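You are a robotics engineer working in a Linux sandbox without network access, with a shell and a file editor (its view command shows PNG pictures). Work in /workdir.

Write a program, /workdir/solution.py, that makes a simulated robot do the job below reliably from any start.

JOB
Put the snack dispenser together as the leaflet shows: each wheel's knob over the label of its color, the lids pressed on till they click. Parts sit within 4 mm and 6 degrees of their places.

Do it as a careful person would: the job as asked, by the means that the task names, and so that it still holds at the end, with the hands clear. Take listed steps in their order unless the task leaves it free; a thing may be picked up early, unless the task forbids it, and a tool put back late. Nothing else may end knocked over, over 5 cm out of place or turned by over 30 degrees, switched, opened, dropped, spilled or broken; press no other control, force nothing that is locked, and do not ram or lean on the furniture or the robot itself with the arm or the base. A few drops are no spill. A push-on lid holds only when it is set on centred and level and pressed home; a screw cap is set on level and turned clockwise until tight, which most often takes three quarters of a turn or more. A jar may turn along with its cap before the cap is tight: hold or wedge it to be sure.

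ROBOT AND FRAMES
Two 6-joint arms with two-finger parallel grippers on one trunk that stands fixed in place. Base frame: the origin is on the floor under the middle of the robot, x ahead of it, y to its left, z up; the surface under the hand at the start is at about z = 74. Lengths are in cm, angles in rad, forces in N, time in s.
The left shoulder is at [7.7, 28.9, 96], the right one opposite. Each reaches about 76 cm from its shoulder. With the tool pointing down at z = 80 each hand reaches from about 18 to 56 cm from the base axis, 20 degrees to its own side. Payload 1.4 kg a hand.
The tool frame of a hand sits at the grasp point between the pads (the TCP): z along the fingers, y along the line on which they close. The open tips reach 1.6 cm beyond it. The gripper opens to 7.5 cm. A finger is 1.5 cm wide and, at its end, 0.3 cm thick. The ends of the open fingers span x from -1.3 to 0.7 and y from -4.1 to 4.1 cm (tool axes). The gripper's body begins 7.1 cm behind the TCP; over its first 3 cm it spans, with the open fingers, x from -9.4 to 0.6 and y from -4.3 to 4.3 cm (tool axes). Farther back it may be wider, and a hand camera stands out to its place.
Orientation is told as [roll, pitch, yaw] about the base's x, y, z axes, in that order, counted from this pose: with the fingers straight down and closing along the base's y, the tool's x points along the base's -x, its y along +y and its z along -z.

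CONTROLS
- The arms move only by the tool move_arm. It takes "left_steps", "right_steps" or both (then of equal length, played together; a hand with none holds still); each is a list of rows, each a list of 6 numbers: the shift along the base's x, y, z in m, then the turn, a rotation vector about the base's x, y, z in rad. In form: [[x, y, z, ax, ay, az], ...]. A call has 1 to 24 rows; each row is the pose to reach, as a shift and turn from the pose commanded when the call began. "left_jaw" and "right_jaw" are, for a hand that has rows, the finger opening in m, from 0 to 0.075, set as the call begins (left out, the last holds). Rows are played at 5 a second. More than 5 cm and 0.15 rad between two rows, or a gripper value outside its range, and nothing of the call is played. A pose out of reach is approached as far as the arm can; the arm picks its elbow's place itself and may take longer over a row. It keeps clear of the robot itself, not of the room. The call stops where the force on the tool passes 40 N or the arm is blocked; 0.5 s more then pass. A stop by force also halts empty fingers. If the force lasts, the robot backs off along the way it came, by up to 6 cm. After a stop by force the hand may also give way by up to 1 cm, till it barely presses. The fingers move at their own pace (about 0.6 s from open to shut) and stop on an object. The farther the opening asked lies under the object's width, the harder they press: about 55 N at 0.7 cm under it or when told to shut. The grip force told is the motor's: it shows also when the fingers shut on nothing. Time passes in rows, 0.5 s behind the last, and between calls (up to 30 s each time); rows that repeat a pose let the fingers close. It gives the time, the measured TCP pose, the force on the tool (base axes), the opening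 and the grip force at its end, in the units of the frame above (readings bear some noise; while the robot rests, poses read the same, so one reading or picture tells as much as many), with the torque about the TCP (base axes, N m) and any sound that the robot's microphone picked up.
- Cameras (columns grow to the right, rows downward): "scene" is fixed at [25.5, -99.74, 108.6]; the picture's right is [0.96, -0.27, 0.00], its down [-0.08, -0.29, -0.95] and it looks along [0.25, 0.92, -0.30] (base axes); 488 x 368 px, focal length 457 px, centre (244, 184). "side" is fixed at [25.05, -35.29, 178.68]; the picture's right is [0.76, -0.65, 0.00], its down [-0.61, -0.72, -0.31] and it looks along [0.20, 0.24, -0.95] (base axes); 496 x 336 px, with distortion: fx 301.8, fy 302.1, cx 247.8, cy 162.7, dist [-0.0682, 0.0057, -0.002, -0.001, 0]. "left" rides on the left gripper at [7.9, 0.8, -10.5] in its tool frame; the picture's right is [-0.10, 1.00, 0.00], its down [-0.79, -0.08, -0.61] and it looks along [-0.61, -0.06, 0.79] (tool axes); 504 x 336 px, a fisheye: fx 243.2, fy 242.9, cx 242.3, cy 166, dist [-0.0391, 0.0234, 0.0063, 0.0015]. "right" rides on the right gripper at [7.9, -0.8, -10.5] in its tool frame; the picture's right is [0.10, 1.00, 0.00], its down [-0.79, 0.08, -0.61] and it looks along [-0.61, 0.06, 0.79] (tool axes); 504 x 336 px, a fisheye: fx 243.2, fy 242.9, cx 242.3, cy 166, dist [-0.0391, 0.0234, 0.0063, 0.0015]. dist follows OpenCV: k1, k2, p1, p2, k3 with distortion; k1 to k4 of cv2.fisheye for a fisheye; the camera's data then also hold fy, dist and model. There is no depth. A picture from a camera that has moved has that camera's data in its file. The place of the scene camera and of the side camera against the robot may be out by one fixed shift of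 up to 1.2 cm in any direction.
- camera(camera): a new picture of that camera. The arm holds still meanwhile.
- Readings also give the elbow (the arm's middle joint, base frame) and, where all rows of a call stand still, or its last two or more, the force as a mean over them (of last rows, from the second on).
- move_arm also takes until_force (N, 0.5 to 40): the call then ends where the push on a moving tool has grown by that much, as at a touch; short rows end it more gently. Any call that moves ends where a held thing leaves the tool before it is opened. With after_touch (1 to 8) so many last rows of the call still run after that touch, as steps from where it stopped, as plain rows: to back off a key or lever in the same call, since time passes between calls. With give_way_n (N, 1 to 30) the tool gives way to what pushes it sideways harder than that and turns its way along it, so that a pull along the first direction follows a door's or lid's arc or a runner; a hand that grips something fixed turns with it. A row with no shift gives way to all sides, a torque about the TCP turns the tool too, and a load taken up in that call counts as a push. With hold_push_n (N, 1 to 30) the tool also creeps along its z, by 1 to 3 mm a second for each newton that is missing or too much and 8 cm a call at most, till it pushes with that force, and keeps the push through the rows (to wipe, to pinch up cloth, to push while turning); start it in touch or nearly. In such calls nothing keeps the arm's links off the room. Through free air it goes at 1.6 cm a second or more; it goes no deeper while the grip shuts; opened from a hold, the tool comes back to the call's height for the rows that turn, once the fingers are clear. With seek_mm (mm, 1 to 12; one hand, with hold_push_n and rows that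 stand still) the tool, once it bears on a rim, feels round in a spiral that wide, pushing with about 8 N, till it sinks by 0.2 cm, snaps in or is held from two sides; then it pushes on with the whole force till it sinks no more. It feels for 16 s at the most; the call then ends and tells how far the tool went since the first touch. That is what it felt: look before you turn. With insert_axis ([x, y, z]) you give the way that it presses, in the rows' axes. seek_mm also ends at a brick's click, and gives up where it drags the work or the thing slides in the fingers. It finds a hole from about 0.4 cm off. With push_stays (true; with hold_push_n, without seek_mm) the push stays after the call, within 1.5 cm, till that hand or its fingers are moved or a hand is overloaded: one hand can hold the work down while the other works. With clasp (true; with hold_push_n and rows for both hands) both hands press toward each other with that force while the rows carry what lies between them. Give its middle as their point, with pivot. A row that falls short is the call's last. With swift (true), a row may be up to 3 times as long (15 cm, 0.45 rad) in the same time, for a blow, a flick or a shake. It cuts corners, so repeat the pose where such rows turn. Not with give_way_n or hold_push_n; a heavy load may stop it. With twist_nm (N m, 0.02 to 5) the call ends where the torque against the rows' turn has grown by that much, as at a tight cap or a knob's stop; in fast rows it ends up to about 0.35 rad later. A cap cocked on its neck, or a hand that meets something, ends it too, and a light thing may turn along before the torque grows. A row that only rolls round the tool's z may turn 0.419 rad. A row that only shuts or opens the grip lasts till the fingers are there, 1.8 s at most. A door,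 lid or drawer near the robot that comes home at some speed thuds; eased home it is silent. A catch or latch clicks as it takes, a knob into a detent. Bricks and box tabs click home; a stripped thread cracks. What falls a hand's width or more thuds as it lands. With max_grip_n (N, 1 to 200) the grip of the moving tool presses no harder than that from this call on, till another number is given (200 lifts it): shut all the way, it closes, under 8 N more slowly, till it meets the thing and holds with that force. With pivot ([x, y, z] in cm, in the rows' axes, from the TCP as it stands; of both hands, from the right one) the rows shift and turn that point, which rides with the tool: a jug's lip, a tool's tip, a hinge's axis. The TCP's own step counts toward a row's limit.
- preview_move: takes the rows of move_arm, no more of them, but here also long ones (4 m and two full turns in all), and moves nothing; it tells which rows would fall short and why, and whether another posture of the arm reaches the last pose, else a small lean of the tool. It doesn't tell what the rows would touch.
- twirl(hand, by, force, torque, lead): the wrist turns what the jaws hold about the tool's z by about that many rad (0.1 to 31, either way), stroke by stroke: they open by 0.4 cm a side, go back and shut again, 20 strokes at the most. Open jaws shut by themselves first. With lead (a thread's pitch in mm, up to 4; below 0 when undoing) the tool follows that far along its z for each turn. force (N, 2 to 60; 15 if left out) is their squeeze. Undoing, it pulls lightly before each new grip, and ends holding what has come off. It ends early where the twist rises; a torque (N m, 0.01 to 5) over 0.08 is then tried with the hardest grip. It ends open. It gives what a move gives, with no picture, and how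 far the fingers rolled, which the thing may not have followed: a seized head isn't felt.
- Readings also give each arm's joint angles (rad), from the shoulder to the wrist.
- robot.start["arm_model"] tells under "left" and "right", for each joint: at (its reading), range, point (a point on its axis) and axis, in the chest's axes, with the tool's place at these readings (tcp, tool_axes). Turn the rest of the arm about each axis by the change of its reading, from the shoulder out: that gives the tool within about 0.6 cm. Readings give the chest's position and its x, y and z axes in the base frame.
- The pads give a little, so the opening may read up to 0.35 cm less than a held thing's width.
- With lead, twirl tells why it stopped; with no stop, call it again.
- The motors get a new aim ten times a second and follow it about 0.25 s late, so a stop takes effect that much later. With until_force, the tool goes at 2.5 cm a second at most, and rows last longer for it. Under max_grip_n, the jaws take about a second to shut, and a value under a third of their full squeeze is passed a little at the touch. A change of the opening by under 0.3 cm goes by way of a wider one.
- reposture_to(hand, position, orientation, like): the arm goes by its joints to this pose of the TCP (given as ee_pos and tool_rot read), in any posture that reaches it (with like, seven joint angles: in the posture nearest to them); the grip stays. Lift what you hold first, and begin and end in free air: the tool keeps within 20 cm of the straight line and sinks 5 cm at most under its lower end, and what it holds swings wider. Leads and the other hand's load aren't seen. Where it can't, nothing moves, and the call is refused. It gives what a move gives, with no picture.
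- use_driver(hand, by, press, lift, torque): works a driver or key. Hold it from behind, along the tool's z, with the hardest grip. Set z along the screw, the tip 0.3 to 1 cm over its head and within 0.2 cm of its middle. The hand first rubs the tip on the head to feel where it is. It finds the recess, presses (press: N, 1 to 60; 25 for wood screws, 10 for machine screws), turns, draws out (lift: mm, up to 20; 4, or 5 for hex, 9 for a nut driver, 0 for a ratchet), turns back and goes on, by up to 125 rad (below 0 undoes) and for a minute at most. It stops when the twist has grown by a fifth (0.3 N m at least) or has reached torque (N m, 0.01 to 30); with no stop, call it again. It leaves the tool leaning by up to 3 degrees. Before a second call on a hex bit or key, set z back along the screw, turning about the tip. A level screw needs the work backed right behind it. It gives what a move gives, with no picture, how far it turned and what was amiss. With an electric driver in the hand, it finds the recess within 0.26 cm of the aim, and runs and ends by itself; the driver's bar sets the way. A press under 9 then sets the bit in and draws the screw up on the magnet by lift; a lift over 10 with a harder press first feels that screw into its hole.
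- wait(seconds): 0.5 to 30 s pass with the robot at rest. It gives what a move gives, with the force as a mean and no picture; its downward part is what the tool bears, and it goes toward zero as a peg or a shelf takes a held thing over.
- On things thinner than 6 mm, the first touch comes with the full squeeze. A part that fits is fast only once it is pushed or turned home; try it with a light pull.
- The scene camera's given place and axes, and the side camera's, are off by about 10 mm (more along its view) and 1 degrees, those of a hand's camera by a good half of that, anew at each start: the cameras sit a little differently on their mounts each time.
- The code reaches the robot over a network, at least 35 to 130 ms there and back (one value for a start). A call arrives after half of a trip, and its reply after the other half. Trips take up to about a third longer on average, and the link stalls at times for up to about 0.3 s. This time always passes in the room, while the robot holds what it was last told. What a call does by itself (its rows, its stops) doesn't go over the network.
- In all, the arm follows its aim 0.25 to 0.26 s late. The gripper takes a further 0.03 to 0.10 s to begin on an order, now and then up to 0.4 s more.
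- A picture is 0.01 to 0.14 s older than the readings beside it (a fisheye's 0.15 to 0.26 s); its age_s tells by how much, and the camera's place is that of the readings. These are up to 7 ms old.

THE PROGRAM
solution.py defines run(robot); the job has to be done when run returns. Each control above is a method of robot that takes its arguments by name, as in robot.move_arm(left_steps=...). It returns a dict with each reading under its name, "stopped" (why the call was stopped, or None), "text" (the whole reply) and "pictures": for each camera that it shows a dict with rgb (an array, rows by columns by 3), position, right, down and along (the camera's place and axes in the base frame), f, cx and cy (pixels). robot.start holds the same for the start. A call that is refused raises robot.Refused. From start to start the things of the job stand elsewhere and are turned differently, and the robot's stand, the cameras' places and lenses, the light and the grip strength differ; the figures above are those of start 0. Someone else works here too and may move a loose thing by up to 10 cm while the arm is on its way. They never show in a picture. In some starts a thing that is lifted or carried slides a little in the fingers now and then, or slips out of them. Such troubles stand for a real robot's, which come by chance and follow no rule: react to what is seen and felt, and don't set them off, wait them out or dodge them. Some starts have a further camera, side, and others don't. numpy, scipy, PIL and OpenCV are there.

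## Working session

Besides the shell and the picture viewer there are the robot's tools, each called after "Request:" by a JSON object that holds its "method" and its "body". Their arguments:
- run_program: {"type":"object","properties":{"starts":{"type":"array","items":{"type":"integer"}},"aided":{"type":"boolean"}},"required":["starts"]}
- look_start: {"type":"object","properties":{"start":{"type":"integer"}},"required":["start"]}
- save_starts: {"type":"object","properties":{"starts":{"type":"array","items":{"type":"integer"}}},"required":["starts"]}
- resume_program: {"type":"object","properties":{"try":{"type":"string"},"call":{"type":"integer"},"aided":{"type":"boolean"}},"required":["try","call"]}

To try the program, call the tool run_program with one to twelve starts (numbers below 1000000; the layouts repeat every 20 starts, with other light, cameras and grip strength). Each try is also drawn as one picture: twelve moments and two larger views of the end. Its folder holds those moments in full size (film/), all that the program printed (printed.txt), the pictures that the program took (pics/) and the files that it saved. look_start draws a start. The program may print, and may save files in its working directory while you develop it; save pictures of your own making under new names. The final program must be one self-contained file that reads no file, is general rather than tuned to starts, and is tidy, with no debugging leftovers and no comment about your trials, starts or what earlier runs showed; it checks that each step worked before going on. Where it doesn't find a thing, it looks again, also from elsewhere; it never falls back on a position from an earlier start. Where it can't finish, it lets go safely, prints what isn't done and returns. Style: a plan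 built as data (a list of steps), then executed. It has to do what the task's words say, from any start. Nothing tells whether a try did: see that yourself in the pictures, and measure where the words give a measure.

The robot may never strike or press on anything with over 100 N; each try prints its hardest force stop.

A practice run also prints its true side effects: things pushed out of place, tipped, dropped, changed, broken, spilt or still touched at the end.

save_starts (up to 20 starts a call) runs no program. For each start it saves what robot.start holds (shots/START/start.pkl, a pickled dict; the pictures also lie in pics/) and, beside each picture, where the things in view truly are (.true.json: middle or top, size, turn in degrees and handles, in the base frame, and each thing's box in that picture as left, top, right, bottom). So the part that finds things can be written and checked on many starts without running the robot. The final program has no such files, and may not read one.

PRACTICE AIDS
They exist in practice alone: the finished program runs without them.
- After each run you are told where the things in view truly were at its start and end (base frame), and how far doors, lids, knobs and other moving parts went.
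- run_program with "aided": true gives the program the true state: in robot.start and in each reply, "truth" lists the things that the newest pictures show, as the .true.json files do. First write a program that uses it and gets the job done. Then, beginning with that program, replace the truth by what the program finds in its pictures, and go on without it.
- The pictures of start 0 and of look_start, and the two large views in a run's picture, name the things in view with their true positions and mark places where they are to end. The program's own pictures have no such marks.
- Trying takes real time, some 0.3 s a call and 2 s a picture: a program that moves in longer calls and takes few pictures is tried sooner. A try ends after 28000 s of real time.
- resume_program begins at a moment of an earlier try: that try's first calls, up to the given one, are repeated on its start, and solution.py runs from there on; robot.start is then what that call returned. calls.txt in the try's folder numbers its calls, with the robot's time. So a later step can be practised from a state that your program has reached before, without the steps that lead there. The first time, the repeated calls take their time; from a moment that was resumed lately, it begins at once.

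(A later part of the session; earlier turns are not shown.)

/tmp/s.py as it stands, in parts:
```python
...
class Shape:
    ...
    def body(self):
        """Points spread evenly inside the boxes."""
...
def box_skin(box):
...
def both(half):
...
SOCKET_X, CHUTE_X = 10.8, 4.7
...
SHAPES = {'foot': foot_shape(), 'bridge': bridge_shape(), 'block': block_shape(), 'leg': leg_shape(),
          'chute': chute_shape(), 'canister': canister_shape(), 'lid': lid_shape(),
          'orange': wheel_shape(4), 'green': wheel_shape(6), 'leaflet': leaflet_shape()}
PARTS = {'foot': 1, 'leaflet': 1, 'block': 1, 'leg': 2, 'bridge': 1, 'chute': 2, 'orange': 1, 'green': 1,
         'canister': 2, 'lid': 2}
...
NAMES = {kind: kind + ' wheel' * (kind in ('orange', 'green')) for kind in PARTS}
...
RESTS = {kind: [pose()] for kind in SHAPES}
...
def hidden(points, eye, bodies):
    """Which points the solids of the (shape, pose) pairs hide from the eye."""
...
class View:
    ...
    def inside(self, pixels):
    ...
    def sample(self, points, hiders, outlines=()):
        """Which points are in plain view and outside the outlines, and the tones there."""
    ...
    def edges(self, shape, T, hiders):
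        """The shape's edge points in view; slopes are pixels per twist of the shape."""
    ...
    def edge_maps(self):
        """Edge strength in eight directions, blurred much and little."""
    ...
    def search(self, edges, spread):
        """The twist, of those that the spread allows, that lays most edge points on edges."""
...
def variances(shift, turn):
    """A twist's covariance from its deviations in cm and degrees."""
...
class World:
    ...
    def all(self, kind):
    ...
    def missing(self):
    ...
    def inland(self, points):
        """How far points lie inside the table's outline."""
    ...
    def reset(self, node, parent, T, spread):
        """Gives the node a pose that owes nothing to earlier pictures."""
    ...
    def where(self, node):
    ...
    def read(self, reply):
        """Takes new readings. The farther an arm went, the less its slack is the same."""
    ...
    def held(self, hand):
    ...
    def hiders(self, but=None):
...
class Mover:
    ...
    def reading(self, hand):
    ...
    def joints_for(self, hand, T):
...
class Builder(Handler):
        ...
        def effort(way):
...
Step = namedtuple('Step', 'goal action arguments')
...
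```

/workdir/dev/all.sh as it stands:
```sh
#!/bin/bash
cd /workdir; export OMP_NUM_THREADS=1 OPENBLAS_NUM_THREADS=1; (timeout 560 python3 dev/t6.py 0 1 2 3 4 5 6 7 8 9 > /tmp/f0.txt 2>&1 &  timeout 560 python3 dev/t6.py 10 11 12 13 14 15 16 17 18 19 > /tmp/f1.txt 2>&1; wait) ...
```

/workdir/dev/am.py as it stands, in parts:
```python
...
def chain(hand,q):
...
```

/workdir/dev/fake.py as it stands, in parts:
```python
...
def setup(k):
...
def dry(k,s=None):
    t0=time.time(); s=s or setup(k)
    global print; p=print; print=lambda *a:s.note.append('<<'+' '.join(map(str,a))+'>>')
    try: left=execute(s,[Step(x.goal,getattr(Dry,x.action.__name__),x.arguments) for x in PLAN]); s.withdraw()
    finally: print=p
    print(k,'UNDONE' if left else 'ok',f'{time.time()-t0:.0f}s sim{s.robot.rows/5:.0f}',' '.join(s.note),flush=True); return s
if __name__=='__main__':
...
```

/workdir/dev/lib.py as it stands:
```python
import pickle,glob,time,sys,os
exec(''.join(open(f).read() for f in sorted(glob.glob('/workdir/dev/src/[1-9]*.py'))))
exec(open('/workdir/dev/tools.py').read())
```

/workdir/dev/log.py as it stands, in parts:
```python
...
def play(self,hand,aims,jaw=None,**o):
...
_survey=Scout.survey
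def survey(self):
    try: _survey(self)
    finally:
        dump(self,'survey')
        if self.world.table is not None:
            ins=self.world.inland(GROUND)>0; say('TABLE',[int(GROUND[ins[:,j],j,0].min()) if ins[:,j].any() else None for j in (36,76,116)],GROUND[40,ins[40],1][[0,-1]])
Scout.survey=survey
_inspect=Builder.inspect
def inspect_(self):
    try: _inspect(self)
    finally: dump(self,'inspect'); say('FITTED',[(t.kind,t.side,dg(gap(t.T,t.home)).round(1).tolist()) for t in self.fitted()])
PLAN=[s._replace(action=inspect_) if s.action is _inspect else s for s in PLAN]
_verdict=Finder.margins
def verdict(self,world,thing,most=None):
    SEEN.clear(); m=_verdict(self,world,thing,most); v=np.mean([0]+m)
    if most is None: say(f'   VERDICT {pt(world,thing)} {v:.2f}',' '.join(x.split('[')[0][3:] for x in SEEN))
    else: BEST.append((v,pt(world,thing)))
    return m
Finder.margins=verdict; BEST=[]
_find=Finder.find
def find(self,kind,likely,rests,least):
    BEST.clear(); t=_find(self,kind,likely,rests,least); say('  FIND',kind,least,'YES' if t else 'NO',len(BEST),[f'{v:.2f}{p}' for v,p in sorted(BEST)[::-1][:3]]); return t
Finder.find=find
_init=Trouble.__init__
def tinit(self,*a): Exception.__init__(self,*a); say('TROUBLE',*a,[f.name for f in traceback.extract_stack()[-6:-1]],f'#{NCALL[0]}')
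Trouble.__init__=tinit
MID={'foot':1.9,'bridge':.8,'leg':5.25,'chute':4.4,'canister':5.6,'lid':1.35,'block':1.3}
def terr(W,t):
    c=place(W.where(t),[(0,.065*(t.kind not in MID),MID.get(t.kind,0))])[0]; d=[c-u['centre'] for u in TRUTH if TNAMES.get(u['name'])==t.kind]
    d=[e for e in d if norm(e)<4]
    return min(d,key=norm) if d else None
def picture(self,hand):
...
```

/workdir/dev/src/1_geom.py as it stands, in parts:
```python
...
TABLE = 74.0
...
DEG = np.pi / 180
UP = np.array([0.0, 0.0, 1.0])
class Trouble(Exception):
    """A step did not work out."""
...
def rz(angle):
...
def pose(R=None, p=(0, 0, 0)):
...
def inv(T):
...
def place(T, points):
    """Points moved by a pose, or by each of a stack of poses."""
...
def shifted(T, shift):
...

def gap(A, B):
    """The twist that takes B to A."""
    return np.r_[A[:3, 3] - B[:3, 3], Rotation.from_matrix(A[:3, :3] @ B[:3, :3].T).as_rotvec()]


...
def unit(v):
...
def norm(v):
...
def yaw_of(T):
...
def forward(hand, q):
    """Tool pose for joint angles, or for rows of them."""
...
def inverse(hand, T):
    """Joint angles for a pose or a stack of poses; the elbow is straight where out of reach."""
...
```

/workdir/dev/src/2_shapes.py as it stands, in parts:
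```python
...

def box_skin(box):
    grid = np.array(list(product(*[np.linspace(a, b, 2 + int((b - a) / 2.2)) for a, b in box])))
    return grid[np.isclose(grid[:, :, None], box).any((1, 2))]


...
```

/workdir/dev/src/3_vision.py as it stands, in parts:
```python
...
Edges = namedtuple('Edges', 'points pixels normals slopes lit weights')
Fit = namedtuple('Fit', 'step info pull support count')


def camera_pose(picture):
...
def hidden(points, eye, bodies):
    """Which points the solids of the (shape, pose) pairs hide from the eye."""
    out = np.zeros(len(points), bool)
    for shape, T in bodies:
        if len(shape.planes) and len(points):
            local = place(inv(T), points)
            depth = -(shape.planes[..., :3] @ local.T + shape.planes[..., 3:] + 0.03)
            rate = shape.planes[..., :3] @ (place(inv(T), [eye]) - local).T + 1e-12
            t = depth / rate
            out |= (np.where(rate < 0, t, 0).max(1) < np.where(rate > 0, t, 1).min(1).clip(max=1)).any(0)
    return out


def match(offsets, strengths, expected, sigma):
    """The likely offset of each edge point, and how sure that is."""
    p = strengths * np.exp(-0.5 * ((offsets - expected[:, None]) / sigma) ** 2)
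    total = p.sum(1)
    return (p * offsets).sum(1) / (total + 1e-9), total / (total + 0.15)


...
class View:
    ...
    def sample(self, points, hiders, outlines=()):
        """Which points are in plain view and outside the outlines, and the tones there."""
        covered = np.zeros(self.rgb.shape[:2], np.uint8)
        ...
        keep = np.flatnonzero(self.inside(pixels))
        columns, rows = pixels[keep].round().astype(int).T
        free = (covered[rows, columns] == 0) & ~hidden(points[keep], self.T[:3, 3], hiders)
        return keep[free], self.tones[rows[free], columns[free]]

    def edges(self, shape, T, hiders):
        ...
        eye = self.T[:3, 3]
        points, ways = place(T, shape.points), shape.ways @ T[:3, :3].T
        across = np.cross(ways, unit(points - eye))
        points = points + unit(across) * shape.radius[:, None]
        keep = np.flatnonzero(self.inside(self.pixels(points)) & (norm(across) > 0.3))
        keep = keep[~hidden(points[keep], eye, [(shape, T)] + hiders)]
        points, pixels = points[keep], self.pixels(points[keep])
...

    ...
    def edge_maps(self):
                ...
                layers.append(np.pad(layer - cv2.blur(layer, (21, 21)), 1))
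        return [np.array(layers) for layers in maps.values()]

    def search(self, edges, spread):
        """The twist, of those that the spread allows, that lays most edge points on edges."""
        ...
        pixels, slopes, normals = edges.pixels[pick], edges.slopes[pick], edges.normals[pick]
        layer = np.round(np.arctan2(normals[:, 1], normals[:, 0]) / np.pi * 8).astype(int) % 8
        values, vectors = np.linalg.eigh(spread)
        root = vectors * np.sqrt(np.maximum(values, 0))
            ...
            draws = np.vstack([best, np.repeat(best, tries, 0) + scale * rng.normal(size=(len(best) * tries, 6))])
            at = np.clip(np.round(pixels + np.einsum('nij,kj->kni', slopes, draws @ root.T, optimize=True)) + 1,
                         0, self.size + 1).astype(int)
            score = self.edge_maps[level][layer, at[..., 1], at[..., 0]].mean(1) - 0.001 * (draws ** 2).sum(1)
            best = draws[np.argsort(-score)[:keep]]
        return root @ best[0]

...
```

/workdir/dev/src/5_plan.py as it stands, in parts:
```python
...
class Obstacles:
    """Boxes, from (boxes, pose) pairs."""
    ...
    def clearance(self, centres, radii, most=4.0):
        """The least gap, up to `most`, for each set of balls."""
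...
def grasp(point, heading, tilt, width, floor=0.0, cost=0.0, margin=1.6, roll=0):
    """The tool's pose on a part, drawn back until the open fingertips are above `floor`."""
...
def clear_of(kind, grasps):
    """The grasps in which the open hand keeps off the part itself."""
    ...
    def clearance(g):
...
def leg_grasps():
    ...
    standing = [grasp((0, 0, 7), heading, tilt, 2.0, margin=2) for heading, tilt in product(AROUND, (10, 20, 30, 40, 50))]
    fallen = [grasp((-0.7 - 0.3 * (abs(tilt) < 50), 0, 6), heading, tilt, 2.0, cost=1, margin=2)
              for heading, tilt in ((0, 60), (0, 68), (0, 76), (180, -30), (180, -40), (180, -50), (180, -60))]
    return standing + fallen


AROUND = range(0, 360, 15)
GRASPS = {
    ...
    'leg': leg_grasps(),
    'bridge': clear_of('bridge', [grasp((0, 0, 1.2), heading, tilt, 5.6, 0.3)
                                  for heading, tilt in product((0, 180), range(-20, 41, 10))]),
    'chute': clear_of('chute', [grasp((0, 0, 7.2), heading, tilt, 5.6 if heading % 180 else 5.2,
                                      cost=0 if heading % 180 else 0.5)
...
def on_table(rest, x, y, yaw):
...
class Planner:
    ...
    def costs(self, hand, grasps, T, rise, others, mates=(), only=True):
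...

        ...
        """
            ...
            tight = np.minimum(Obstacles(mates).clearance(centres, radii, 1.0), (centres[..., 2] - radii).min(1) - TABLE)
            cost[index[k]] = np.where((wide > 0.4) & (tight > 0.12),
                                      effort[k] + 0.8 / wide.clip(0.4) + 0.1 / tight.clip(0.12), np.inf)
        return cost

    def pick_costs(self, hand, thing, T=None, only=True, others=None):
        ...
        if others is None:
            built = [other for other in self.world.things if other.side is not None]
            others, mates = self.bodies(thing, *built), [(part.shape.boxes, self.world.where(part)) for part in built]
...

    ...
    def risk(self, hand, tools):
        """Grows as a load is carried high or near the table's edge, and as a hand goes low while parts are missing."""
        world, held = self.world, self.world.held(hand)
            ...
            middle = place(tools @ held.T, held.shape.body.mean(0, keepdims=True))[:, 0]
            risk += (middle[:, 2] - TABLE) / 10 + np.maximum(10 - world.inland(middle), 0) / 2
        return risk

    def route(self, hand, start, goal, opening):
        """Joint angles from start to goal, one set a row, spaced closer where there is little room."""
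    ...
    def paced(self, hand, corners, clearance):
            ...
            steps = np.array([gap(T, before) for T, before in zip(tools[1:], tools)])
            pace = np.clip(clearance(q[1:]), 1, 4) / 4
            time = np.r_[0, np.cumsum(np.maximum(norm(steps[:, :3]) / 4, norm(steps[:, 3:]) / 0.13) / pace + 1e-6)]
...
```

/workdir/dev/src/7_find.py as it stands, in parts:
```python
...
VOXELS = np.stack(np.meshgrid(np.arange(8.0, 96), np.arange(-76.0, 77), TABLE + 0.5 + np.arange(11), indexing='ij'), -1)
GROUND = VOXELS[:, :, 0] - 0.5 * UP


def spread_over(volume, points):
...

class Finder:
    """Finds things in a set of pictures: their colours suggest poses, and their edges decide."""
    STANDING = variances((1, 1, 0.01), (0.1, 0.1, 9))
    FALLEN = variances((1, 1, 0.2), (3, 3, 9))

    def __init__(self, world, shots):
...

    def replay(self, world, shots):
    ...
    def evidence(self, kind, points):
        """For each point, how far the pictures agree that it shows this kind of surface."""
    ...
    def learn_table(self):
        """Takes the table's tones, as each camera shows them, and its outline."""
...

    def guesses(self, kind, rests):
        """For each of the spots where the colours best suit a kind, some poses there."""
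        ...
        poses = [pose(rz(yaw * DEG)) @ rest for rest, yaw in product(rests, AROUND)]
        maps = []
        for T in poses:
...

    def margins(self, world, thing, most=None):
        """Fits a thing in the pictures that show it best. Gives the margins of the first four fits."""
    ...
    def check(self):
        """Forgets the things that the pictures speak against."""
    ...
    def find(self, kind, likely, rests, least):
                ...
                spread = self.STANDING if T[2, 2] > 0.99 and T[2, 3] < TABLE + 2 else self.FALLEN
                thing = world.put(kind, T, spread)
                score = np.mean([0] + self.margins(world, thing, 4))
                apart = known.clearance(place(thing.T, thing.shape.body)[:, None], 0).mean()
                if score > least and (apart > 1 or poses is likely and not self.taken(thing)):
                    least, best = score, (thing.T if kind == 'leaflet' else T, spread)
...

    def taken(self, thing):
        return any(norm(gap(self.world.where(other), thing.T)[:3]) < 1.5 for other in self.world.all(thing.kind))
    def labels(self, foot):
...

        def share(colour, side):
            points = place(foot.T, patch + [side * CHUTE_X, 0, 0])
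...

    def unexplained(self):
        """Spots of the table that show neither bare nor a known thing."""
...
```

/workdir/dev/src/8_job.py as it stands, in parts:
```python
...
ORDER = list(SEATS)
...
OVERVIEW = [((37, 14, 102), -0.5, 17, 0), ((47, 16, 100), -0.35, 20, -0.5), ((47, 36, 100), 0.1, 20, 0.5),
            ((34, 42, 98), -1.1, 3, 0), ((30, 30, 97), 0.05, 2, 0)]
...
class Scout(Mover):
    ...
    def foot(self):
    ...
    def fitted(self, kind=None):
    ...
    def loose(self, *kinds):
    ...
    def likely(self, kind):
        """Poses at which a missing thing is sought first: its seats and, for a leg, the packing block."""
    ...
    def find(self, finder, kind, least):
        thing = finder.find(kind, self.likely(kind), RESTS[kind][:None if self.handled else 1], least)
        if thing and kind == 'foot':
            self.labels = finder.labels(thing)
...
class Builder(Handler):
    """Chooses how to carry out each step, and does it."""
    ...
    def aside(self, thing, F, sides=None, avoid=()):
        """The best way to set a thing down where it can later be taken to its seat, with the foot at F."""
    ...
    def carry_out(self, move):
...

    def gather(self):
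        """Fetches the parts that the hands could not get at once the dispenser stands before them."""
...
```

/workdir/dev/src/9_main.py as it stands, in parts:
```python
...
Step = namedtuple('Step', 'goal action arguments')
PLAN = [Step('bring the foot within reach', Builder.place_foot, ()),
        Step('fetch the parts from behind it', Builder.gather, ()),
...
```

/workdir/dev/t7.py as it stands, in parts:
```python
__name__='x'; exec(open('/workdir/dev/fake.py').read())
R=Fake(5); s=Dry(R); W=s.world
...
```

View /workdir/v/a.png

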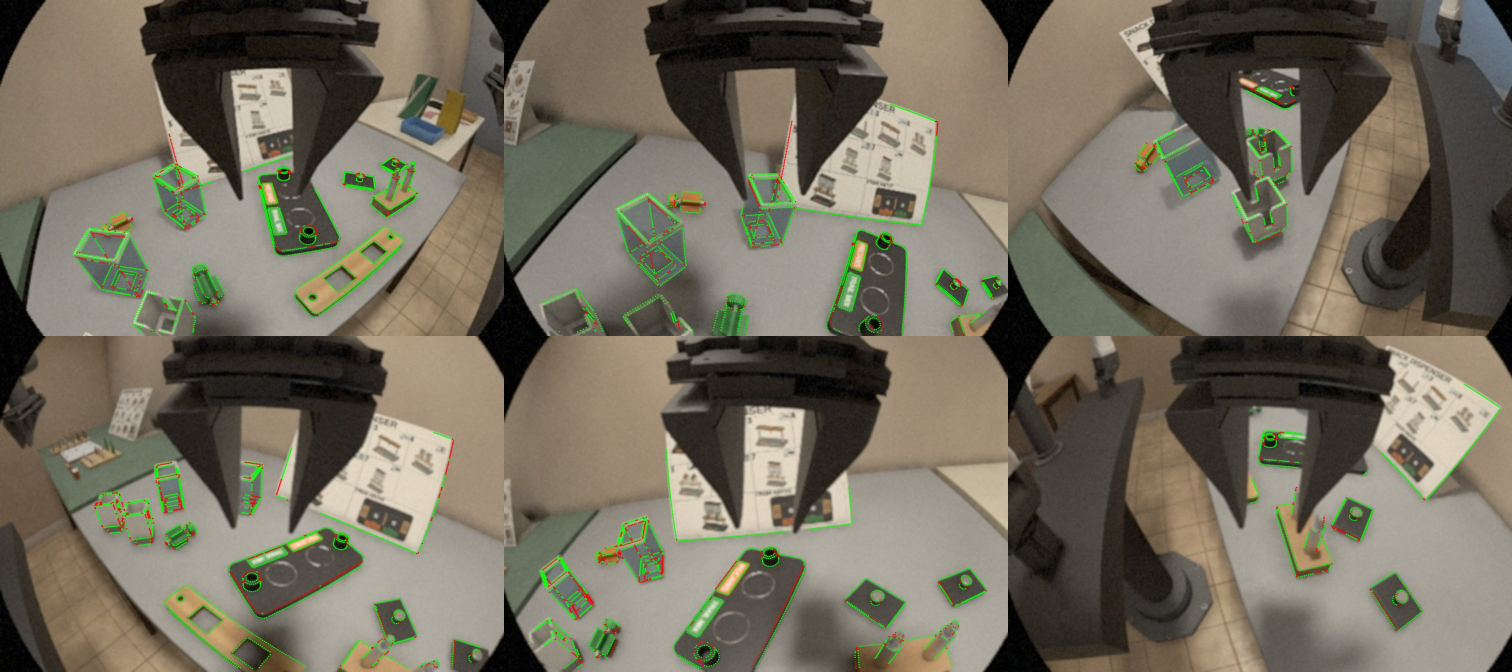

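```bash
cd /workdir/dev; cp -r src /tmp/src_bak3; python3 - <<'E'
import re
def sub(f,*pairs):
    s=open(f).read()
    for a,b in zip(pairs[::2],pairs[1::2]):
        if isinstance(a,tuple): i=s.index(a[0]); j=s.index(a[1],i); s=s[:i]+b+s[j:]
        else: assert s.count(a)==1,(f,a,s.count(a)); s=s.replace(a,b)
    open(f,'w').write(s)
open('ed.py','w').write('''def sub(f,*pairs):
    f='/workdir/dev/'+f; s=open(f).read()
    for a,b in zip(pairs[::2],pairs[1::2]):
        if isinstance(a,tuple): i=s.index(a[0]); j=s.index(a[1],i) if a[1] else len(s); s=s[:i]+b+s[j:]
        else: assert s.count(a)==1,(f,a,s.count(a)); s=s.replace(a,b)
    open(f,'w').write(s)
''')
sub('src/3_vision.py',
"def match(offsets",'''def facing(shape, T, eye):
    """The shape's edge points and their ways as an eye sees them, and which it does not see end-on."""
    points, ways = place(T, shape.points), shape.ways @ T[:3, :3].T
    across = np.cross(ways, unit(points - eye))
    return points + unit(across) * shape.radius[:, None], ways, norm(across) > 0.3


@lru_cache
def probes(shape):
    """For each of the bearings: some edge points seen from there, then as many a little farther along."""
    out = []
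    for eye in 40 * BEARINGS:
        points, ways, seen = facing(shape, pose(), eye)
        seen = np.flatnonzero(seen & ~hidden(points, eye, [(shape, pose())]))
        pick = seen[np.linspace(0, len(seen) - 1, 48).astype(int)]
        out.append(np.r_[points[pick], points[pick] + 0.1 * ways[pick]])
    return np.array(out)


def match(offsets''',
"Fit = namedtuple('Fit', 'step info pull support count')\n","Fit = namedtuple('Fit', 'step info pull support count')\nBEARINGS = unit(np.array([v for v in product((-3, -1, 1, 3), repeat=3) if norm(v) > 2], float))\n",
('''        points, ways = place(T, shape.points), shape.ways @ T[:3, :3].T
        across = np.cross(ways, unit(points - eye))
        points = points + unit''',"        keep = keep[~hidden"),'''        points, ways, seen = facing(shape, T, eye)
        keep = np.flatnonzero(seen & self.inside(self.pixels(points)))
''',
("        return [np.array(layers) for layers in maps.values()]","    def search("),'''        return np.array(list(maps.values()), np.float16)

    def strength(self, level, pixels, normals, mask=None):
        """The mean edge strength for each set of pixels."""
        layers = np.round(np.arctan2(normals[..., 1], normals[..., 0]) / np.pi * 8).astype(int) % 8
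        columns, rows = np.moveaxis(np.clip(np.round(pixels) + 1, 0, self.size + 1).astype(int), -1, 0)
        found = self.edge_maps[level, layers, rows, columns].astype(np.float32)
        return (found if mask is None else found * mask[rows, columns]).mean(-1)

    def rate(self, level, shape, poses, mask):
        """How well a shape's edges lie on the picture's, for each of many poses."""
        eyes = np.einsum('nji,nj->ni', poses[:, :3, :3], self.T[:3, 3] - poses[:, :3, 3])
        pixels, ahead = np.split(self.pixels(place(poses, probes(shape)[(eyes @ BEARINGS.T).argmax(1)])), 2, 1)
        return self.strength(level, pixels, (ahead - pixels)[..., ::-1] * [-1, 1], mask)

''',
"        layer = np.round(np.arctan2(normals[:, 1], normals[:, 0]) / np.pi * 8).astype(int) % 8\n","",
("            at = np.clip(np.round(pixels + np.einsum","            best = draws["),'''            moved = pixels + np.einsum('nij,kj->kni', slopes, draws @ root.T, optimize=True)
            score = self.strength(level, moved, normals) - 0.001 * (draws ** 2).sum(1)
''',
"        columns, rows = pixels[keep].round().astype(int).T\n        free = (covered[rows, columns] == 0) & ~hidden(points[keep], self.T[:3, 3], hiders)\n        return keep[free], self.tones[rows[free], columns[free]]",
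"        columns, rows = pixels[keep].round().astype(int).T\n        free = (covered[rows, columns] == 0) & ~hidden(points[keep], self.T[:3, 3], hiders)\n        return keep[free], self.tones[rows[free], columns[free]]",
)
sub('src/3_vision.py',"    if len(shape.planes) and len(points):\n            local = place(inv(T), points)".replace("    if","        if",1)[4:],"    if len(shape.planes) and len(points):\n            local = place(inv(T), points)".replace("    if","        if",1)[4:])
sub('src/1_geom.py',"def gap(A, B):",'''def twisted(poses, steps):
    """The same for stacks of poses and twists."""
    out = shifted(poses, steps[:, :3])
    out[:, :3, :3] = Rotation.from_rotvec(steps[:, 3:]).as_matrix() @ poses[:, :3, :3]
    return out


def gap(A, B):''')
sub('src/7_find.py',
"class Finder:",'''def cells(points):
    """The nearest spots of the ground, as indices."""
    return tuple(np.moveaxis(np.clip(np.round(points - GROUND[0, 0])[..., :2], 0, np.array(GROUND.shape[:2]) - 1), -1, 0)
                 .astype(int))


def heights(bodies, ceiling):
    """For each spot of the ground, the top of what begins under the ceiling."""
    tops = GROUND[..., 2].copy()
    for boxes, T in bodies:
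        for box in boxes:
            points = place(T, box_skin(box, 0.6))
            if points[:, 2].min() < TABLE + ceiling:
                np.maximum.at(tops, cells(points), points[:, 2])
    return tops


def settled(shape, poses, tops):
    """The poses, tipped and raised or lowered till the shape rests on what is under it."""
    middles = place(poses, shape.body.mean(0, keepdims=True))
    skins = place(poses, shape.skin[::1 + len(shape.skin) // 100])
    lifts = np.array([(tops[cells(skin)] - skin[:, 2] - SLOPES @ (skin - middle)[:, :2].T).max(1)
                      for skin, middle in zip(skins, middles)])
    steps = np.zeros((len(poses), 6))
    steps[:, 3:5] = np.arctan(SLOPES[lifts.argmin(1)])[:, ::-1] * [1, -1]
    tipped = twisted(poses, steps)
    return shifted(tipped, (middles - place(tipped, shape.body.mean(0, keepdims=True)))[:, 0] + lifts.min(1)[:, None] * UP)


class Finder:''',
"GROUND = VOXELS[:, :, 0] - 0.5 * UP\n","GROUND = VOXELS[:, :, 0] - 0.5 * UP\nSLOPES = np.array(list(product((0, 0.07, -0.07, 0.15, -0.15, 0.3, -0.3, 0.55, -0.55), repeat=2)))\n",
"    FALLEN = variances((1, 1, 0.2), (3, 3, 9))\n","    FALLEN = variances(0.3, 3)\n",
('''    def guesses(self, kind, rests):''',"        maps = []"),'''    def by_colour(self, kind):
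        """For each of the spots where the colours best suit a kind, some upright poses there."""
        volume, shape = self.evidence(kind, VOXELS), SHAPES[kind]
        poses = [pose(rz(yaw * DEG)) @ RESTS[kind][0] for yaw in AROUND]
''',
"    def margins(self",'''    def masks(self):
        """For each picture, where it shows no edge of a known thing."""
        world, masks = self.world, []
        for shot in self.replay(world, self.shots):
            mask = np.ones(shot.view.size[::-1] + 2, np.uint8)
            for thing in world.things:
                pixels = shot.view.edges(thing.shape, world.where(thing), world.hiders(thing)).pixels
                mask[tuple(pixels.round().astype(int).T[::-1] + 1)] = 0
            masks.append(cv2.erode(mask, cv2.getStructuringElement(cv2.MORPH_ELLIPSE, (7, 7))))
        return masks

    def strange_spots(self):
        """Spots of the table, some way apart, where the pictures agree on edges that nothing known explains."""
        votes, count = np.zeros((2, GROUND.size // 3))
        points = GROUND.reshape(-1, 3) + 1.5 * UP
        for mask, shot in zip(self.masks(), self.replay(self.world, self.shots)):
            busy = cv2.GaussianBlur(shot.view.edge_maps[1].max(0).astype(np.float32) * mask, (0, 0), 6)
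            keep = shot.view.sample(points, self.world.hiders())[0]
            votes[keep] += np.log(0.02 + busy[tuple(shot.view.pixels(points[keep]).round().astype(int).T[::-1])]) + 4
            count[keep] += 1
        scores, spots = np.where(self.world.inland(points) > 1.5, votes / (count + 2), 0), []
        for _ in range(5):
            spots.append(points[scores.argmax()])
            scores[norm(points - spots[-1]) < 8] = 0
        return spots

    def by_edges(self, kind, spots):
        """For each spot, the poses near it, fallen or leaning ones too, that best explain unknown edges."""
        world, shape, rng = self.world, SHAPES[kind], np.random.default_rng(len(self.shots))
        masks, bodies = self.masks(), Planner(world).bodies()
        for spot in spots:
            around = spot + rng.uniform([-5, -5, 0], [5, 5, 3], (60, 3))
            clarity = [len(shot.view.sample(around, world.hiders())[0]) / norm(shot.view.T[:3, 3] - spot)
                       for shot in self.replay(world, self.shots)]
            poses = []
            for rest, ceiling in product(RESTS[kind], (3, 40)):
                steps = rng.normal(0, [3.5, 3.5, 0, 0, 0, 9], (4000, 6))
                poses += [settled(shape, twisted(np.array([shifted(rest, spot)] * 4000), steps), heights(bodies, ceiling))]
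            poses = np.vstack(poses)
            for level, keep, size in ((0, 250, 0.6), (0, 100, 0.4), (1, 60, 0.2), (1, 60, 0.1), (1, 60, 0)):
                scores = sum(self.shots[k].view.rate(level, shape, poses, masks[k]) for k in np.argsort(clarity)[-6:])
                best = poses[np.argsort(-scores)[:keep]]
                steps = rng.normal(0, size * np.array([1, 1, 0.4, 0.08, 0.08, 0.16]), (20 * keep, 6))
                poses = np.r_[best, twisted(best.repeat(20, 0), steps)]
            yield [T for k, T in enumerate(best) if all(norm(gap(T, U) * [1, 1, 1, 3, 3, 3]) > 1 for U in best[:k])][:4]

    def margins(self''',
("    def find(self","                thing = world.put"),'''    def find(self, kind, likely, guesses, least):
        """Adds a thing of this kind to the world, if there is one at a likely pose or a guessed one."""
        known, best = Obstacles(Planner(self.world).bodies()), None
        for poses in chain([likely], guesses):
            for T in poses:
                world = deepcopy(self.world)
                spread = self.STANDING if T[2, 2] > 0.9999 and T[2, 3] < TABLE + 2 else self.FALLEN
''',
"apart > 1 or","apart > 0.5 or",
("        def share(colour, side):","    def unexplained"),'''        def tone(side):
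            points = place(foot.T, patch + [side * CHUTE_X, 0, 0])
            tones = [shot.view.sample(points, self.world.hiders())[1] - self.world.greys[shot.hand]
                     for shot in self.replay(self.world, self.shots)]
            return np.vstack(tones + [np.zeros((20, 3))]).mean(0)
        warmer, greener = (tone(1) - tone(-1))[1:]
        for side in (-1, 1):
            if side * warmer > 0.2 and side * greener < -0.07:
                return {'orange': side, 'green': -side}
        return {}
''',
("    def unexplained","XXXX") if 0 else "    def taken(","    def taken(")
s=open('src/7_find.py').read(); s=s[:s.index("    def unexplained")]; open('src/7_find.py','w').write(s)
sub('src/2_shapes.py',"def box_skin(box):","def box_skin(box, spacing=2.2):","int((b - a) / 2.2)","int((b - a) / spacing)",
"    grid = np.array(list(product(*[np.linspace(a, b, 2 + int((b - a) / spacing)) for a, b in box])))","    grid = np.stack(np.meshgrid(*[np.linspace(a, b, 2 + int((b - a) / spacing)) for a, b in box]), -1).reshape(-1, 3)")
sub('src/8_job.py',
("    def survey(self):","        if thing and kind == 'foot':"),'''    def survey(self):
        """Checks the known things and finds the missing ones, if need be from further places."""
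        world, shots, first = self.world, [], self.world.table is None
        overview, points = OVERVIEW, world.lost[:2]
        for _ in range(4):
            fresh = self.shots(overview, points)
            shots = shots[:12] + fresh
            finder = Finder(world, shots)
            if first:
                finder.learn_table()
            Finder(world, fresh).check()
            self.seek(finder, finder.by_colour, 0.09)
            if self.handled and world.missing():
                self.seek(finder, partial(finder.by_edges, spots=world.lost[:2] + finder.strange_spots()), 0.07)
            self.seek(finder, finder.by_colour, 0.04)
            if first:
                finder.learn_table()
            overview, points = [], finder.strange_spots()[:3] if world.missing() else []
            world.read(self.reply)
            if not points:
                return world.lost.clear()
        raise Trouble('not found: ' + ', '.join(NAMES[kind] for kind in world.missing()))

    def seek(self, finder, guesses, least):
        for kind, count in PARTS.items():
            while len(self.world.all(kind)) < count and self.find(finder, kind, guesses(kind), least):
                pass

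    def find(self, finder, kind, guesses, least):
        thing = finder.find(kind, self.likely(kind), guesses, least)
''',
"    def gather(self):",'''    def clear_foot(self):
        """Takes away the loose parts that lie on or against the foot."""
        built = Obstacles([(part.shape.boxes, self.world.where(part)) for part in [self.foot] + self.fitted()])
        for thing in self.loose(*ORDER):
            if built.clearance(place(thing.T, thing.shape.skin)[None], 0) < 0.6:
                self.carry_out(self.aside(thing, self.foot.T))

    def gather(self):''')
sub('src/9_main.py',"PLAN = [Step('bring","PLAN = [Step('clear the foot', Builder.clear_foot, ()),\n        Step('bring")
sub('src/5_plan.py',
"np.where((wide > 0.4) & (tight > 0.12),\n                                      effort[k] + 0.8 / wide.clip(0.4)","np.where((wide > 0.25) & (tight > 0.12),\n                                      effort[k] + 0.3 / wide.clip(0.25) + 0.3 / wide.clip(0.25) ** 2",
"built = [other for other in self.world.things if other.side is not None]","built = [other for other in self.world.all('foot') + self.world.things\n                     if other.side is not None or other.kind == 'foot']" if 0 else "built = [other for other in self.world.things if other.side is not None or other.kind == 'foot']",
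("    fallen = [grasp((-0.7 - 0.3","    return standing + fallen"),'''    fallen = [grasp((-0.7 - 0.3 * (abs(tilt) < 50), 0, z), heading, tilt, 2.0, cost=1 + abs(z - 6), margin=2)
              for heading, tilts in ((0, (60, 68, 76, 90)), (180, (-30, -40, -50, -60, -75)))
              for tilt, z in product(tilts, (2, 4, 6, 7.5))]
''',
("    'bridge': clear_of(","    'chute': clear_of"),"    'bridge': bridge_grasps(),\n",
"AROUND = range(0, 360, 15)",'''def bridge_grasps():
    """Across the middle; or, only to bring it clear, nearer an end or by a rail."""
    middle = [grasp((0, 0, 1.2), heading, tilt, 5.6, 0.3) for heading, tilt in product((0, 180), range(-20, 41, 10))]
    holds = [((x, 0, 1.2), 5.6) for x in (-8, -4, 4, 8)]
    holds += [((x, y, 1.2), 0.95) for x, y in product(both(CHUTE_X), both(2.33))]
    others = [grasp(point, heading, tilt, width, 0.3, 3 + abs(point[0]))
              for (point, width), heading, tilt in product(holds, (0, 180), (-15, 0, 15, 30))]
    return clear_of('bridge', middle) + others


AROUND = range(0, 360, 15)''',
"            risk += (middle[:, 2] - TABLE) / 10 + np.maximum(10 - world.inland(middle), 0) / 2\n",'''            below = np.vstack([place(world.where(thing), thing.shape.body) for thing in world.things if thing is not held])
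            apart = norm(middle[:, None, :2] - below[::3, :2]).min(1) - np.ptp(held.shape.body, axis=0).max() / 2
            risk += (middle[:, 2] - TABLE) / 10 + (12 - world.inland(middle)).clip(0) / 2 + (4 - apart).clip(0, 6) / 3
''',
"\"\"\"Grows as a load is carried high or near the table's edge, and as a hand goes low while parts are missing.\"\"\"",
"\"\"\"Grows as a load goes high, over things or near the table's edge, or a hand low while parts are missing.\"\"\"",
"pace = np.clip(clearance(q[1:]), 1, 4) / 4","pace = np.clip(clearance(q[1:]), 1, 2.6 if self.world.held(hand) else 4) / 4")
sub('log.py',"def find(self,kind,likely,rests,least):\n    BEST.clear(); t=_find(self,kind,likely,rests,least)","def find(self,kind,likely,rests,least):\n    BEST.clear(); t0=time.process_time(); t=_find(self,kind,likely,rests,least)","len(BEST),[f'{v:.2f}{p}'","len(BEST),f'{time.process_time()-t0:.0f}s',[f'{v:.2f}{p}'")
E
cat src/[1-9]*.py > /tmp/s.py; python3 lint.py /tmp/s.py; ./all.sh | sed -E 's/foo[^ ]*>//g; s/legR[0-9]+ //g; s/lid[RL][0-9]+ ?//g'
```

```text
2225 lines; long: [(969, 122), (1064, 121), (1109, 121), (1111, 134), (1191, 123), (1208, 123), (1307, 125), (1409, 121), (1433, 123), (1531, 123), (1586, 122), (1643, 122), (1930, 124), (1953, 122)]
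0 ok 32s sim652 e28 briR20>T (46,-12,-135) (43,-1,175) briR20 chuL40 chuL40>T chuL30 oraL15>T oraL39 greL12>T greL44 canL50 canL69p 
1 ok 32s sim611 e27 briR20>T (43,-14,-126) (42,-2,-176) briR20 chuL40 chuL30 oraL39 greL45x>T greR25 canL50 canR45p>T canL30 
2 ok 27s sim600 e23 briL20>T (43,-2,170) briL30 chuL40 chuL50>T chuL30 oraL15>T oraL45 greL19>T greL37 canL50 canL30 
3 ok 19s sim547 e19 (51,1,-108) (44,1,-78) briL30 chuL40 chuL10 oraL15>T oraL37 greL39 canL50 canL40 
4 ok 30s sim562 e20 briL20>T (40,5,180) legL30 briL20 chuL30 chuL10 oraL44 greL12>T greL44 canL20 canL30 (nowatch)
5 ok 19s sim527 e27 briL30 chuL40 chuL30 oraL32>T oraL37 greL15>T greR37 canL50 canL50 
6 ok 27s sim603 e33 briL20>T (48,-4,155) briL30 chuL50 chuL30 canL30>T oraL47p>T oraL38 greL32>T greL12 canL60 canL60>T canL40 
7 ok 23s sim574 e24 briR30>T (44,-2,-177) briR20 chuL40 chuR30 oraL15>T oraL37 greL12>T greL44 canL45p canL40 
8 ok 20s sim596 e28 briR20>T (44,-2,175) briR20 chuL50 chuL20 oraL49>T oraL32 greL15>T greL37 canL50 canL40 
9 ok 24s sim621 e28 briR20>T (48,9,-111) (40,1,-81) briR20 chuL30 chuL20 oraL15>T oraL37 greL0>T greL44 canL60 canL45p>T canL30 
10 ok 23s sim583 e21 briL10>T (41,1,-174) briL20 chuL30 chuL20 oraL27>T oraL37 greL37 canL40 canL30 
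11 ok 29s sim619 e27 briL20>T (42,0,-41) chuR50>T briL20 chuR30 chuL40>T chuL20 oraL15>T oraL38 greL39 canL40 canL45p>T canL20 
12 ok 32s sim559 e25 greR37>T briR30 chuR40 chuL30 canL10>T oraL60p>T oraR37 greL44 canL60 canL50 
13 ok 27s sim610 e24 canL20>T (51,4,-45) (43,-0,-85) briL30 chuL40 chuL20 oraL0>T oraL37 greL15>T greR37 canL50 canL60 
14 ok 25s sim577 e18 (45,-6,-44) (42,1,-24) briL20 chuR50 chuL30 oraL15>T oraL12 greL12>T greR37 canL40 canL40>T canL20 
15 ok 29s sim602 e23 briL20>T (36,-3,123) (39,-0,143) briL20 chuR30 chuL20 oraL39 greL44 canL45p>T canL40 canL55p>T canL20 (nowatch) 
16 ok 20s sim535 e25 chuL20>T (51,4,-37) (43,-1,-77) briR30 chuL40 chuL30 oraL23 greL44 canL50 canL60 
17 ok 17s sim500 e23 briR10 chuL50 chuL70 oraR39 greR30>T greL44 canL60 canL55p 
18 ok 22s sim588 e31 briR20>T (50,3,-111) (43,3,-81) briR30 chuL30 chuL20 oraL44 greL25>T greL37 canL40 canL40 
19 ok 21s sim582 e24 briR20>T (40,-0,-29) briR20 chuL30 chuL20 oraL15>T oraR45 greL12 canL40 canL20 
```

```bash
cd /workdir/dev; cat > t9.py <<'E'
__name__='x'; exec(open('/workdir/dev/fake.py').read())
class Done(Exception): pass
class Drop(Dry):
    def travel(s,hand,T,jaw=None):
        W=s.world; t=W.held(hand)
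        if t and t.kind==s.target and not s.dropped:
            s.skip-=1
            if s.skip<0:
                q=s.planner.route(hand,inverse(hand,s.reading(hand)),s.joints_for(hand,T),W.widths[hand]); k=int(len(q)*s.r.uniform(.25,.85))
                s.play(hand,forward(hand,q[:k+1])); here=W.where(t)
                for _ in range(50):
                    rest=RESTS[t.kind][s.r.integers(min(1,len(RESTS[t.kind])-1),len(RESTS[t.kind]))]
                    P=on_table(rest,*(here[:2,3]+s.r.normal(0,2.5,2)),s.r.uniform(-3.2,3.2) if t.kind!='bridge' else yaw_of(here))
                    tops=heights(s.planner.bodies(t),40); P2=settled(t.shape,P[None],tops)[0]
                    lift=place(P2,t.shape.body).mean(0)[2]-place(P,t.shape.body).mean(0)[2]
                    if lift<2.2 and W.inland(place(P2,t.shape.body)).mean()>3: break
                t.grasp=None; W.reset(t,None,P2,variances(.1,1)); s.dropped=t; s.note=[f'DROP {t.kind} ({P2[0,3]:.0f},{P2[1,3]:.0f}) z{P2[:3,2].round(1)} lift{lift:.1f}']; s.robot.w=0
                raise Trouble('dropped')
        super().travel(hand,T,jaw)
    def insert(s,hand,side):
        t=s.world.held(hand); super().insert(hand,side)
        if t is s.dropped: raise Done
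for a in sys.argv[1:]:
    k,kind=a.split(':'); k=int(k); s=setup(k%20); s.__class__=Drop; s.target=kind; s.dropped=None; s.r=np.random.default_rng(k*7+len(kind)); s.skip=s.r.integers(2) if PARTS[kind]==2 else 0
    t0=time.time()
    try: dry(k,s)
    except Done: print(k,'OK',f'{time.time()-t0:.0f}s',' '.join(s.note).replace('<<Trouble: dropped>> ',''),flush=True)
E
sed -i 's/Step(x.goal,getattr(Dry,/Step(x.goal,getattr(type(s),/' fake.py
cat > par.sh <<'E'
#!/bin/bash
cd /workdir; export OMP_NUM_THREADS=1 OPENBLAS_NUM_THREADS=1; f=$1; shift; printf '%s\n' "$@" | timeout 570 xargs -P2 -n1 python3 dev/$f 2>&1 | sed -E 's/Trouble: //g; s/(<<[^>]*>> ?)\1+/\1*/g' | cut -c1-${W:-230}
E
chmod +x par.sh; ./par.sh t9.py $(for k in 0 1 2 3 4 5 6 7 8 9 10 11; do echo $k:leg $k:bridge $k:chute; done)
```

```text
0 OK 15s DROP leg (47,-21) z[-0.9 -0.5  0. ] lift0.0 legR50
0 OK 18s DROP bridge (53,-29) z[0.3 0.3 0.9] lift1.8 fooR15>(48,1,-165) fooL30>(43,-2,-175) legR30 legR20 briR36
1 UNDONE 16s sim158 DROP leg (34,-26) z[1.  0.1 0. ] lift0.0 <<dropped>> <<no way to get at the leg>> *<<no way to get at the leg>>
0 OK 22s DROP chute (61,35) z[-1.  -0.3  0. ] lift0.0 chuL30>T chuL30
1 OK 16s DROP bridge (46,-49) z[0. 0. 1.] lift0.0 fooR15>(43,-14,-126) fooR0>(42,-2,-176) legR30 legR20 briR30
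1 OK 19s DROP chute (36,6) z[ 0.2 -0.8  0.5] lift10.8 chuR60>T chuR20
2 OK 14s DROP leg (45,-22) z[-0.3 -1.   0. ] lift2.1 legR55
2 OK 17s DROP bridge (42,16) z[0.1 0.3 0.9] lift2.0 fooR15>(43,-2,170) legR30 legR20 briL23p
3 UNDONE 5s sim99 DROP leg (39,-6) z[0.9 0.4 0. ] lift1.8 <<dropped>> <<no way to get at the leg>> *<<no way to get at the leg>>
2 UNDONE 19s sim259 DROP chute (51,23) z[ 0.4 -0.9  0. ] lift0.0 <<dropped>> <<no way to get at the chute>> *<<no way to get at the chute>>
3 OK 11s DROP bridge (38,-2) z[-0.3 -0.1  1. ] lift1.8 briR27>T briL20
3 UNDONE 12s sim248 DROP chute (37,23) z[ 0.9  0.3 -0.3] lift1.3 <<dropped>> <<no way to get at the chute>> *<<no way to get at the chute>>
4 OK 16s DROP leg (44,5) z[-0.5 -0.9  0. ] lift1.8 legR50>T legR20
4 OK 19s DROP bridge (36,2) z[-0.5 -0.1  0.9] lift2.1 briL30>T briR20>T fooL30>(40,5,180) legL30 legR20 briR30
5 UNDONE 4s sim55 DROP leg (48,-14) z[ 1.   0.  -0.3] lift2.0 <<dropped>> <<no way to get at the leg>> *<<no way to get at the leg>>
5 OK 9s DROP bridge (40,-5) z[0. 0. 1.] lift1.8 briR20>T briR30
4 OK 28s DROP chute (34,17) z[0.8 0.5 0. ] lift0.0 canL20>T chuL20>T chuL20
5 UNDONE 7s sim200 DROP chute (52,15) z[-1.   0.1 -0. ] lift1.0 <<dropped>> <<no way to get at the chute>> *<<no way to get at the chute>>
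6 OK 13s DROP bridge (57,18) z[-0.1  0.1  1. ] lift10.2 fooR30>(48,-4,155) legR40 legR20 briL36
6 UNDONE 13s sim253 DROP chute (49,11) z[ 0.9 -0.4  0. ] lift0.0 <<dropped>> chuL40 <<no way to get at the chute>> *<<no way to get at the chute>>
7 UNDONE 17s sim141 DROP leg (34,-19) z[0.9 0.3 0. ] lift0.0 <<dropped>> <<no way to get at the leg>> *<<no way to get at the leg>>
7 OK 15s DROP bridge (33,-45) z[ 0.  -0.1  1. ] lift1.6 fooR15>(41,1,173) legR30 legR20 briR25
7 UNDONE 16s sim218 DROP chute (60,12) z[-0.8 -0.6  0.2] lift1.8 <<dropped>> <<no way to get at the chute>> *<<no way to get at the chute>>
8 OK 15s DROP leg (43,-0) z[-0.4 -0.9  0. ] lift1.8 legR50>T legR20
6 UNDONE 101s sim153 DROP leg (42,-12) z[1.  0.  0.1] lift1.3 <<dropped>> lidR30>T <<no way to get at the leg>> *<<no way to get at the leg>>
8 OK 12s DROP bridge (35,-28) z[-0.1 -0.1  1. ] lift1.9 fooL45>(44,-2,175) legR30 legR20 briR27
8 UNDONE 12s sim230 DROP chute (46,11) z[-0.4 -0.9  0.3] lift1.1 <<dropped>> <<no way to get at the chute>> *<<no way to get at the chute>>
9 OK 13s DROP leg (48,-4) z[-0.2 -1.   0. ] lift1.8 legR50>T legR20
9 OK 11s DROP bridge (41,-23) z[ 0.1 -0.1  1. ] lift2.1 fooR30>(48,9,-111) fooL15>(40,1,-81) legR30 legR30 briR15
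10 OK 12s DROP leg (45,-13) z[-1.  -0.1  0. ] lift0.0 legL50
10 OK 14s DROP bridge (51,39) z[0. 0. 1.] lift0.0 fooR15>(44,2,-174) legR40 legR20 briL30p
9 UNDONE 48s sim240 DROP chute (36,5) z[1.  0.2 0. ] lift11.7 <<dropped>> <<no way to get at the chute>> *<<no way to get at the chute>>
10 OK 18s DROP chute (48,22) z[-0.9  0.4  0. ] lift0.0 chuL40>T chuL20
11 UNDONE 18s sim163 DROP leg (46,-29) z[0.9 0.5 0. ] lift0.0 <<dropped>> <<no way to get at the leg>> *<<no way to get at the leg>>
11 OK 17s DROP bridge (48,14) z[0.5 0.3 0.8] lift2.5 fooR15>(42,0,-41) chuR50>T legR30 legR30 briL48
11 UNDONE 16s sim240 DROP chute (39,-5) z[0.9 0.5 0. ] lift11.7 <<dropped>> <<no way to get at the chute>> *<<no way to get at the chute>>
```

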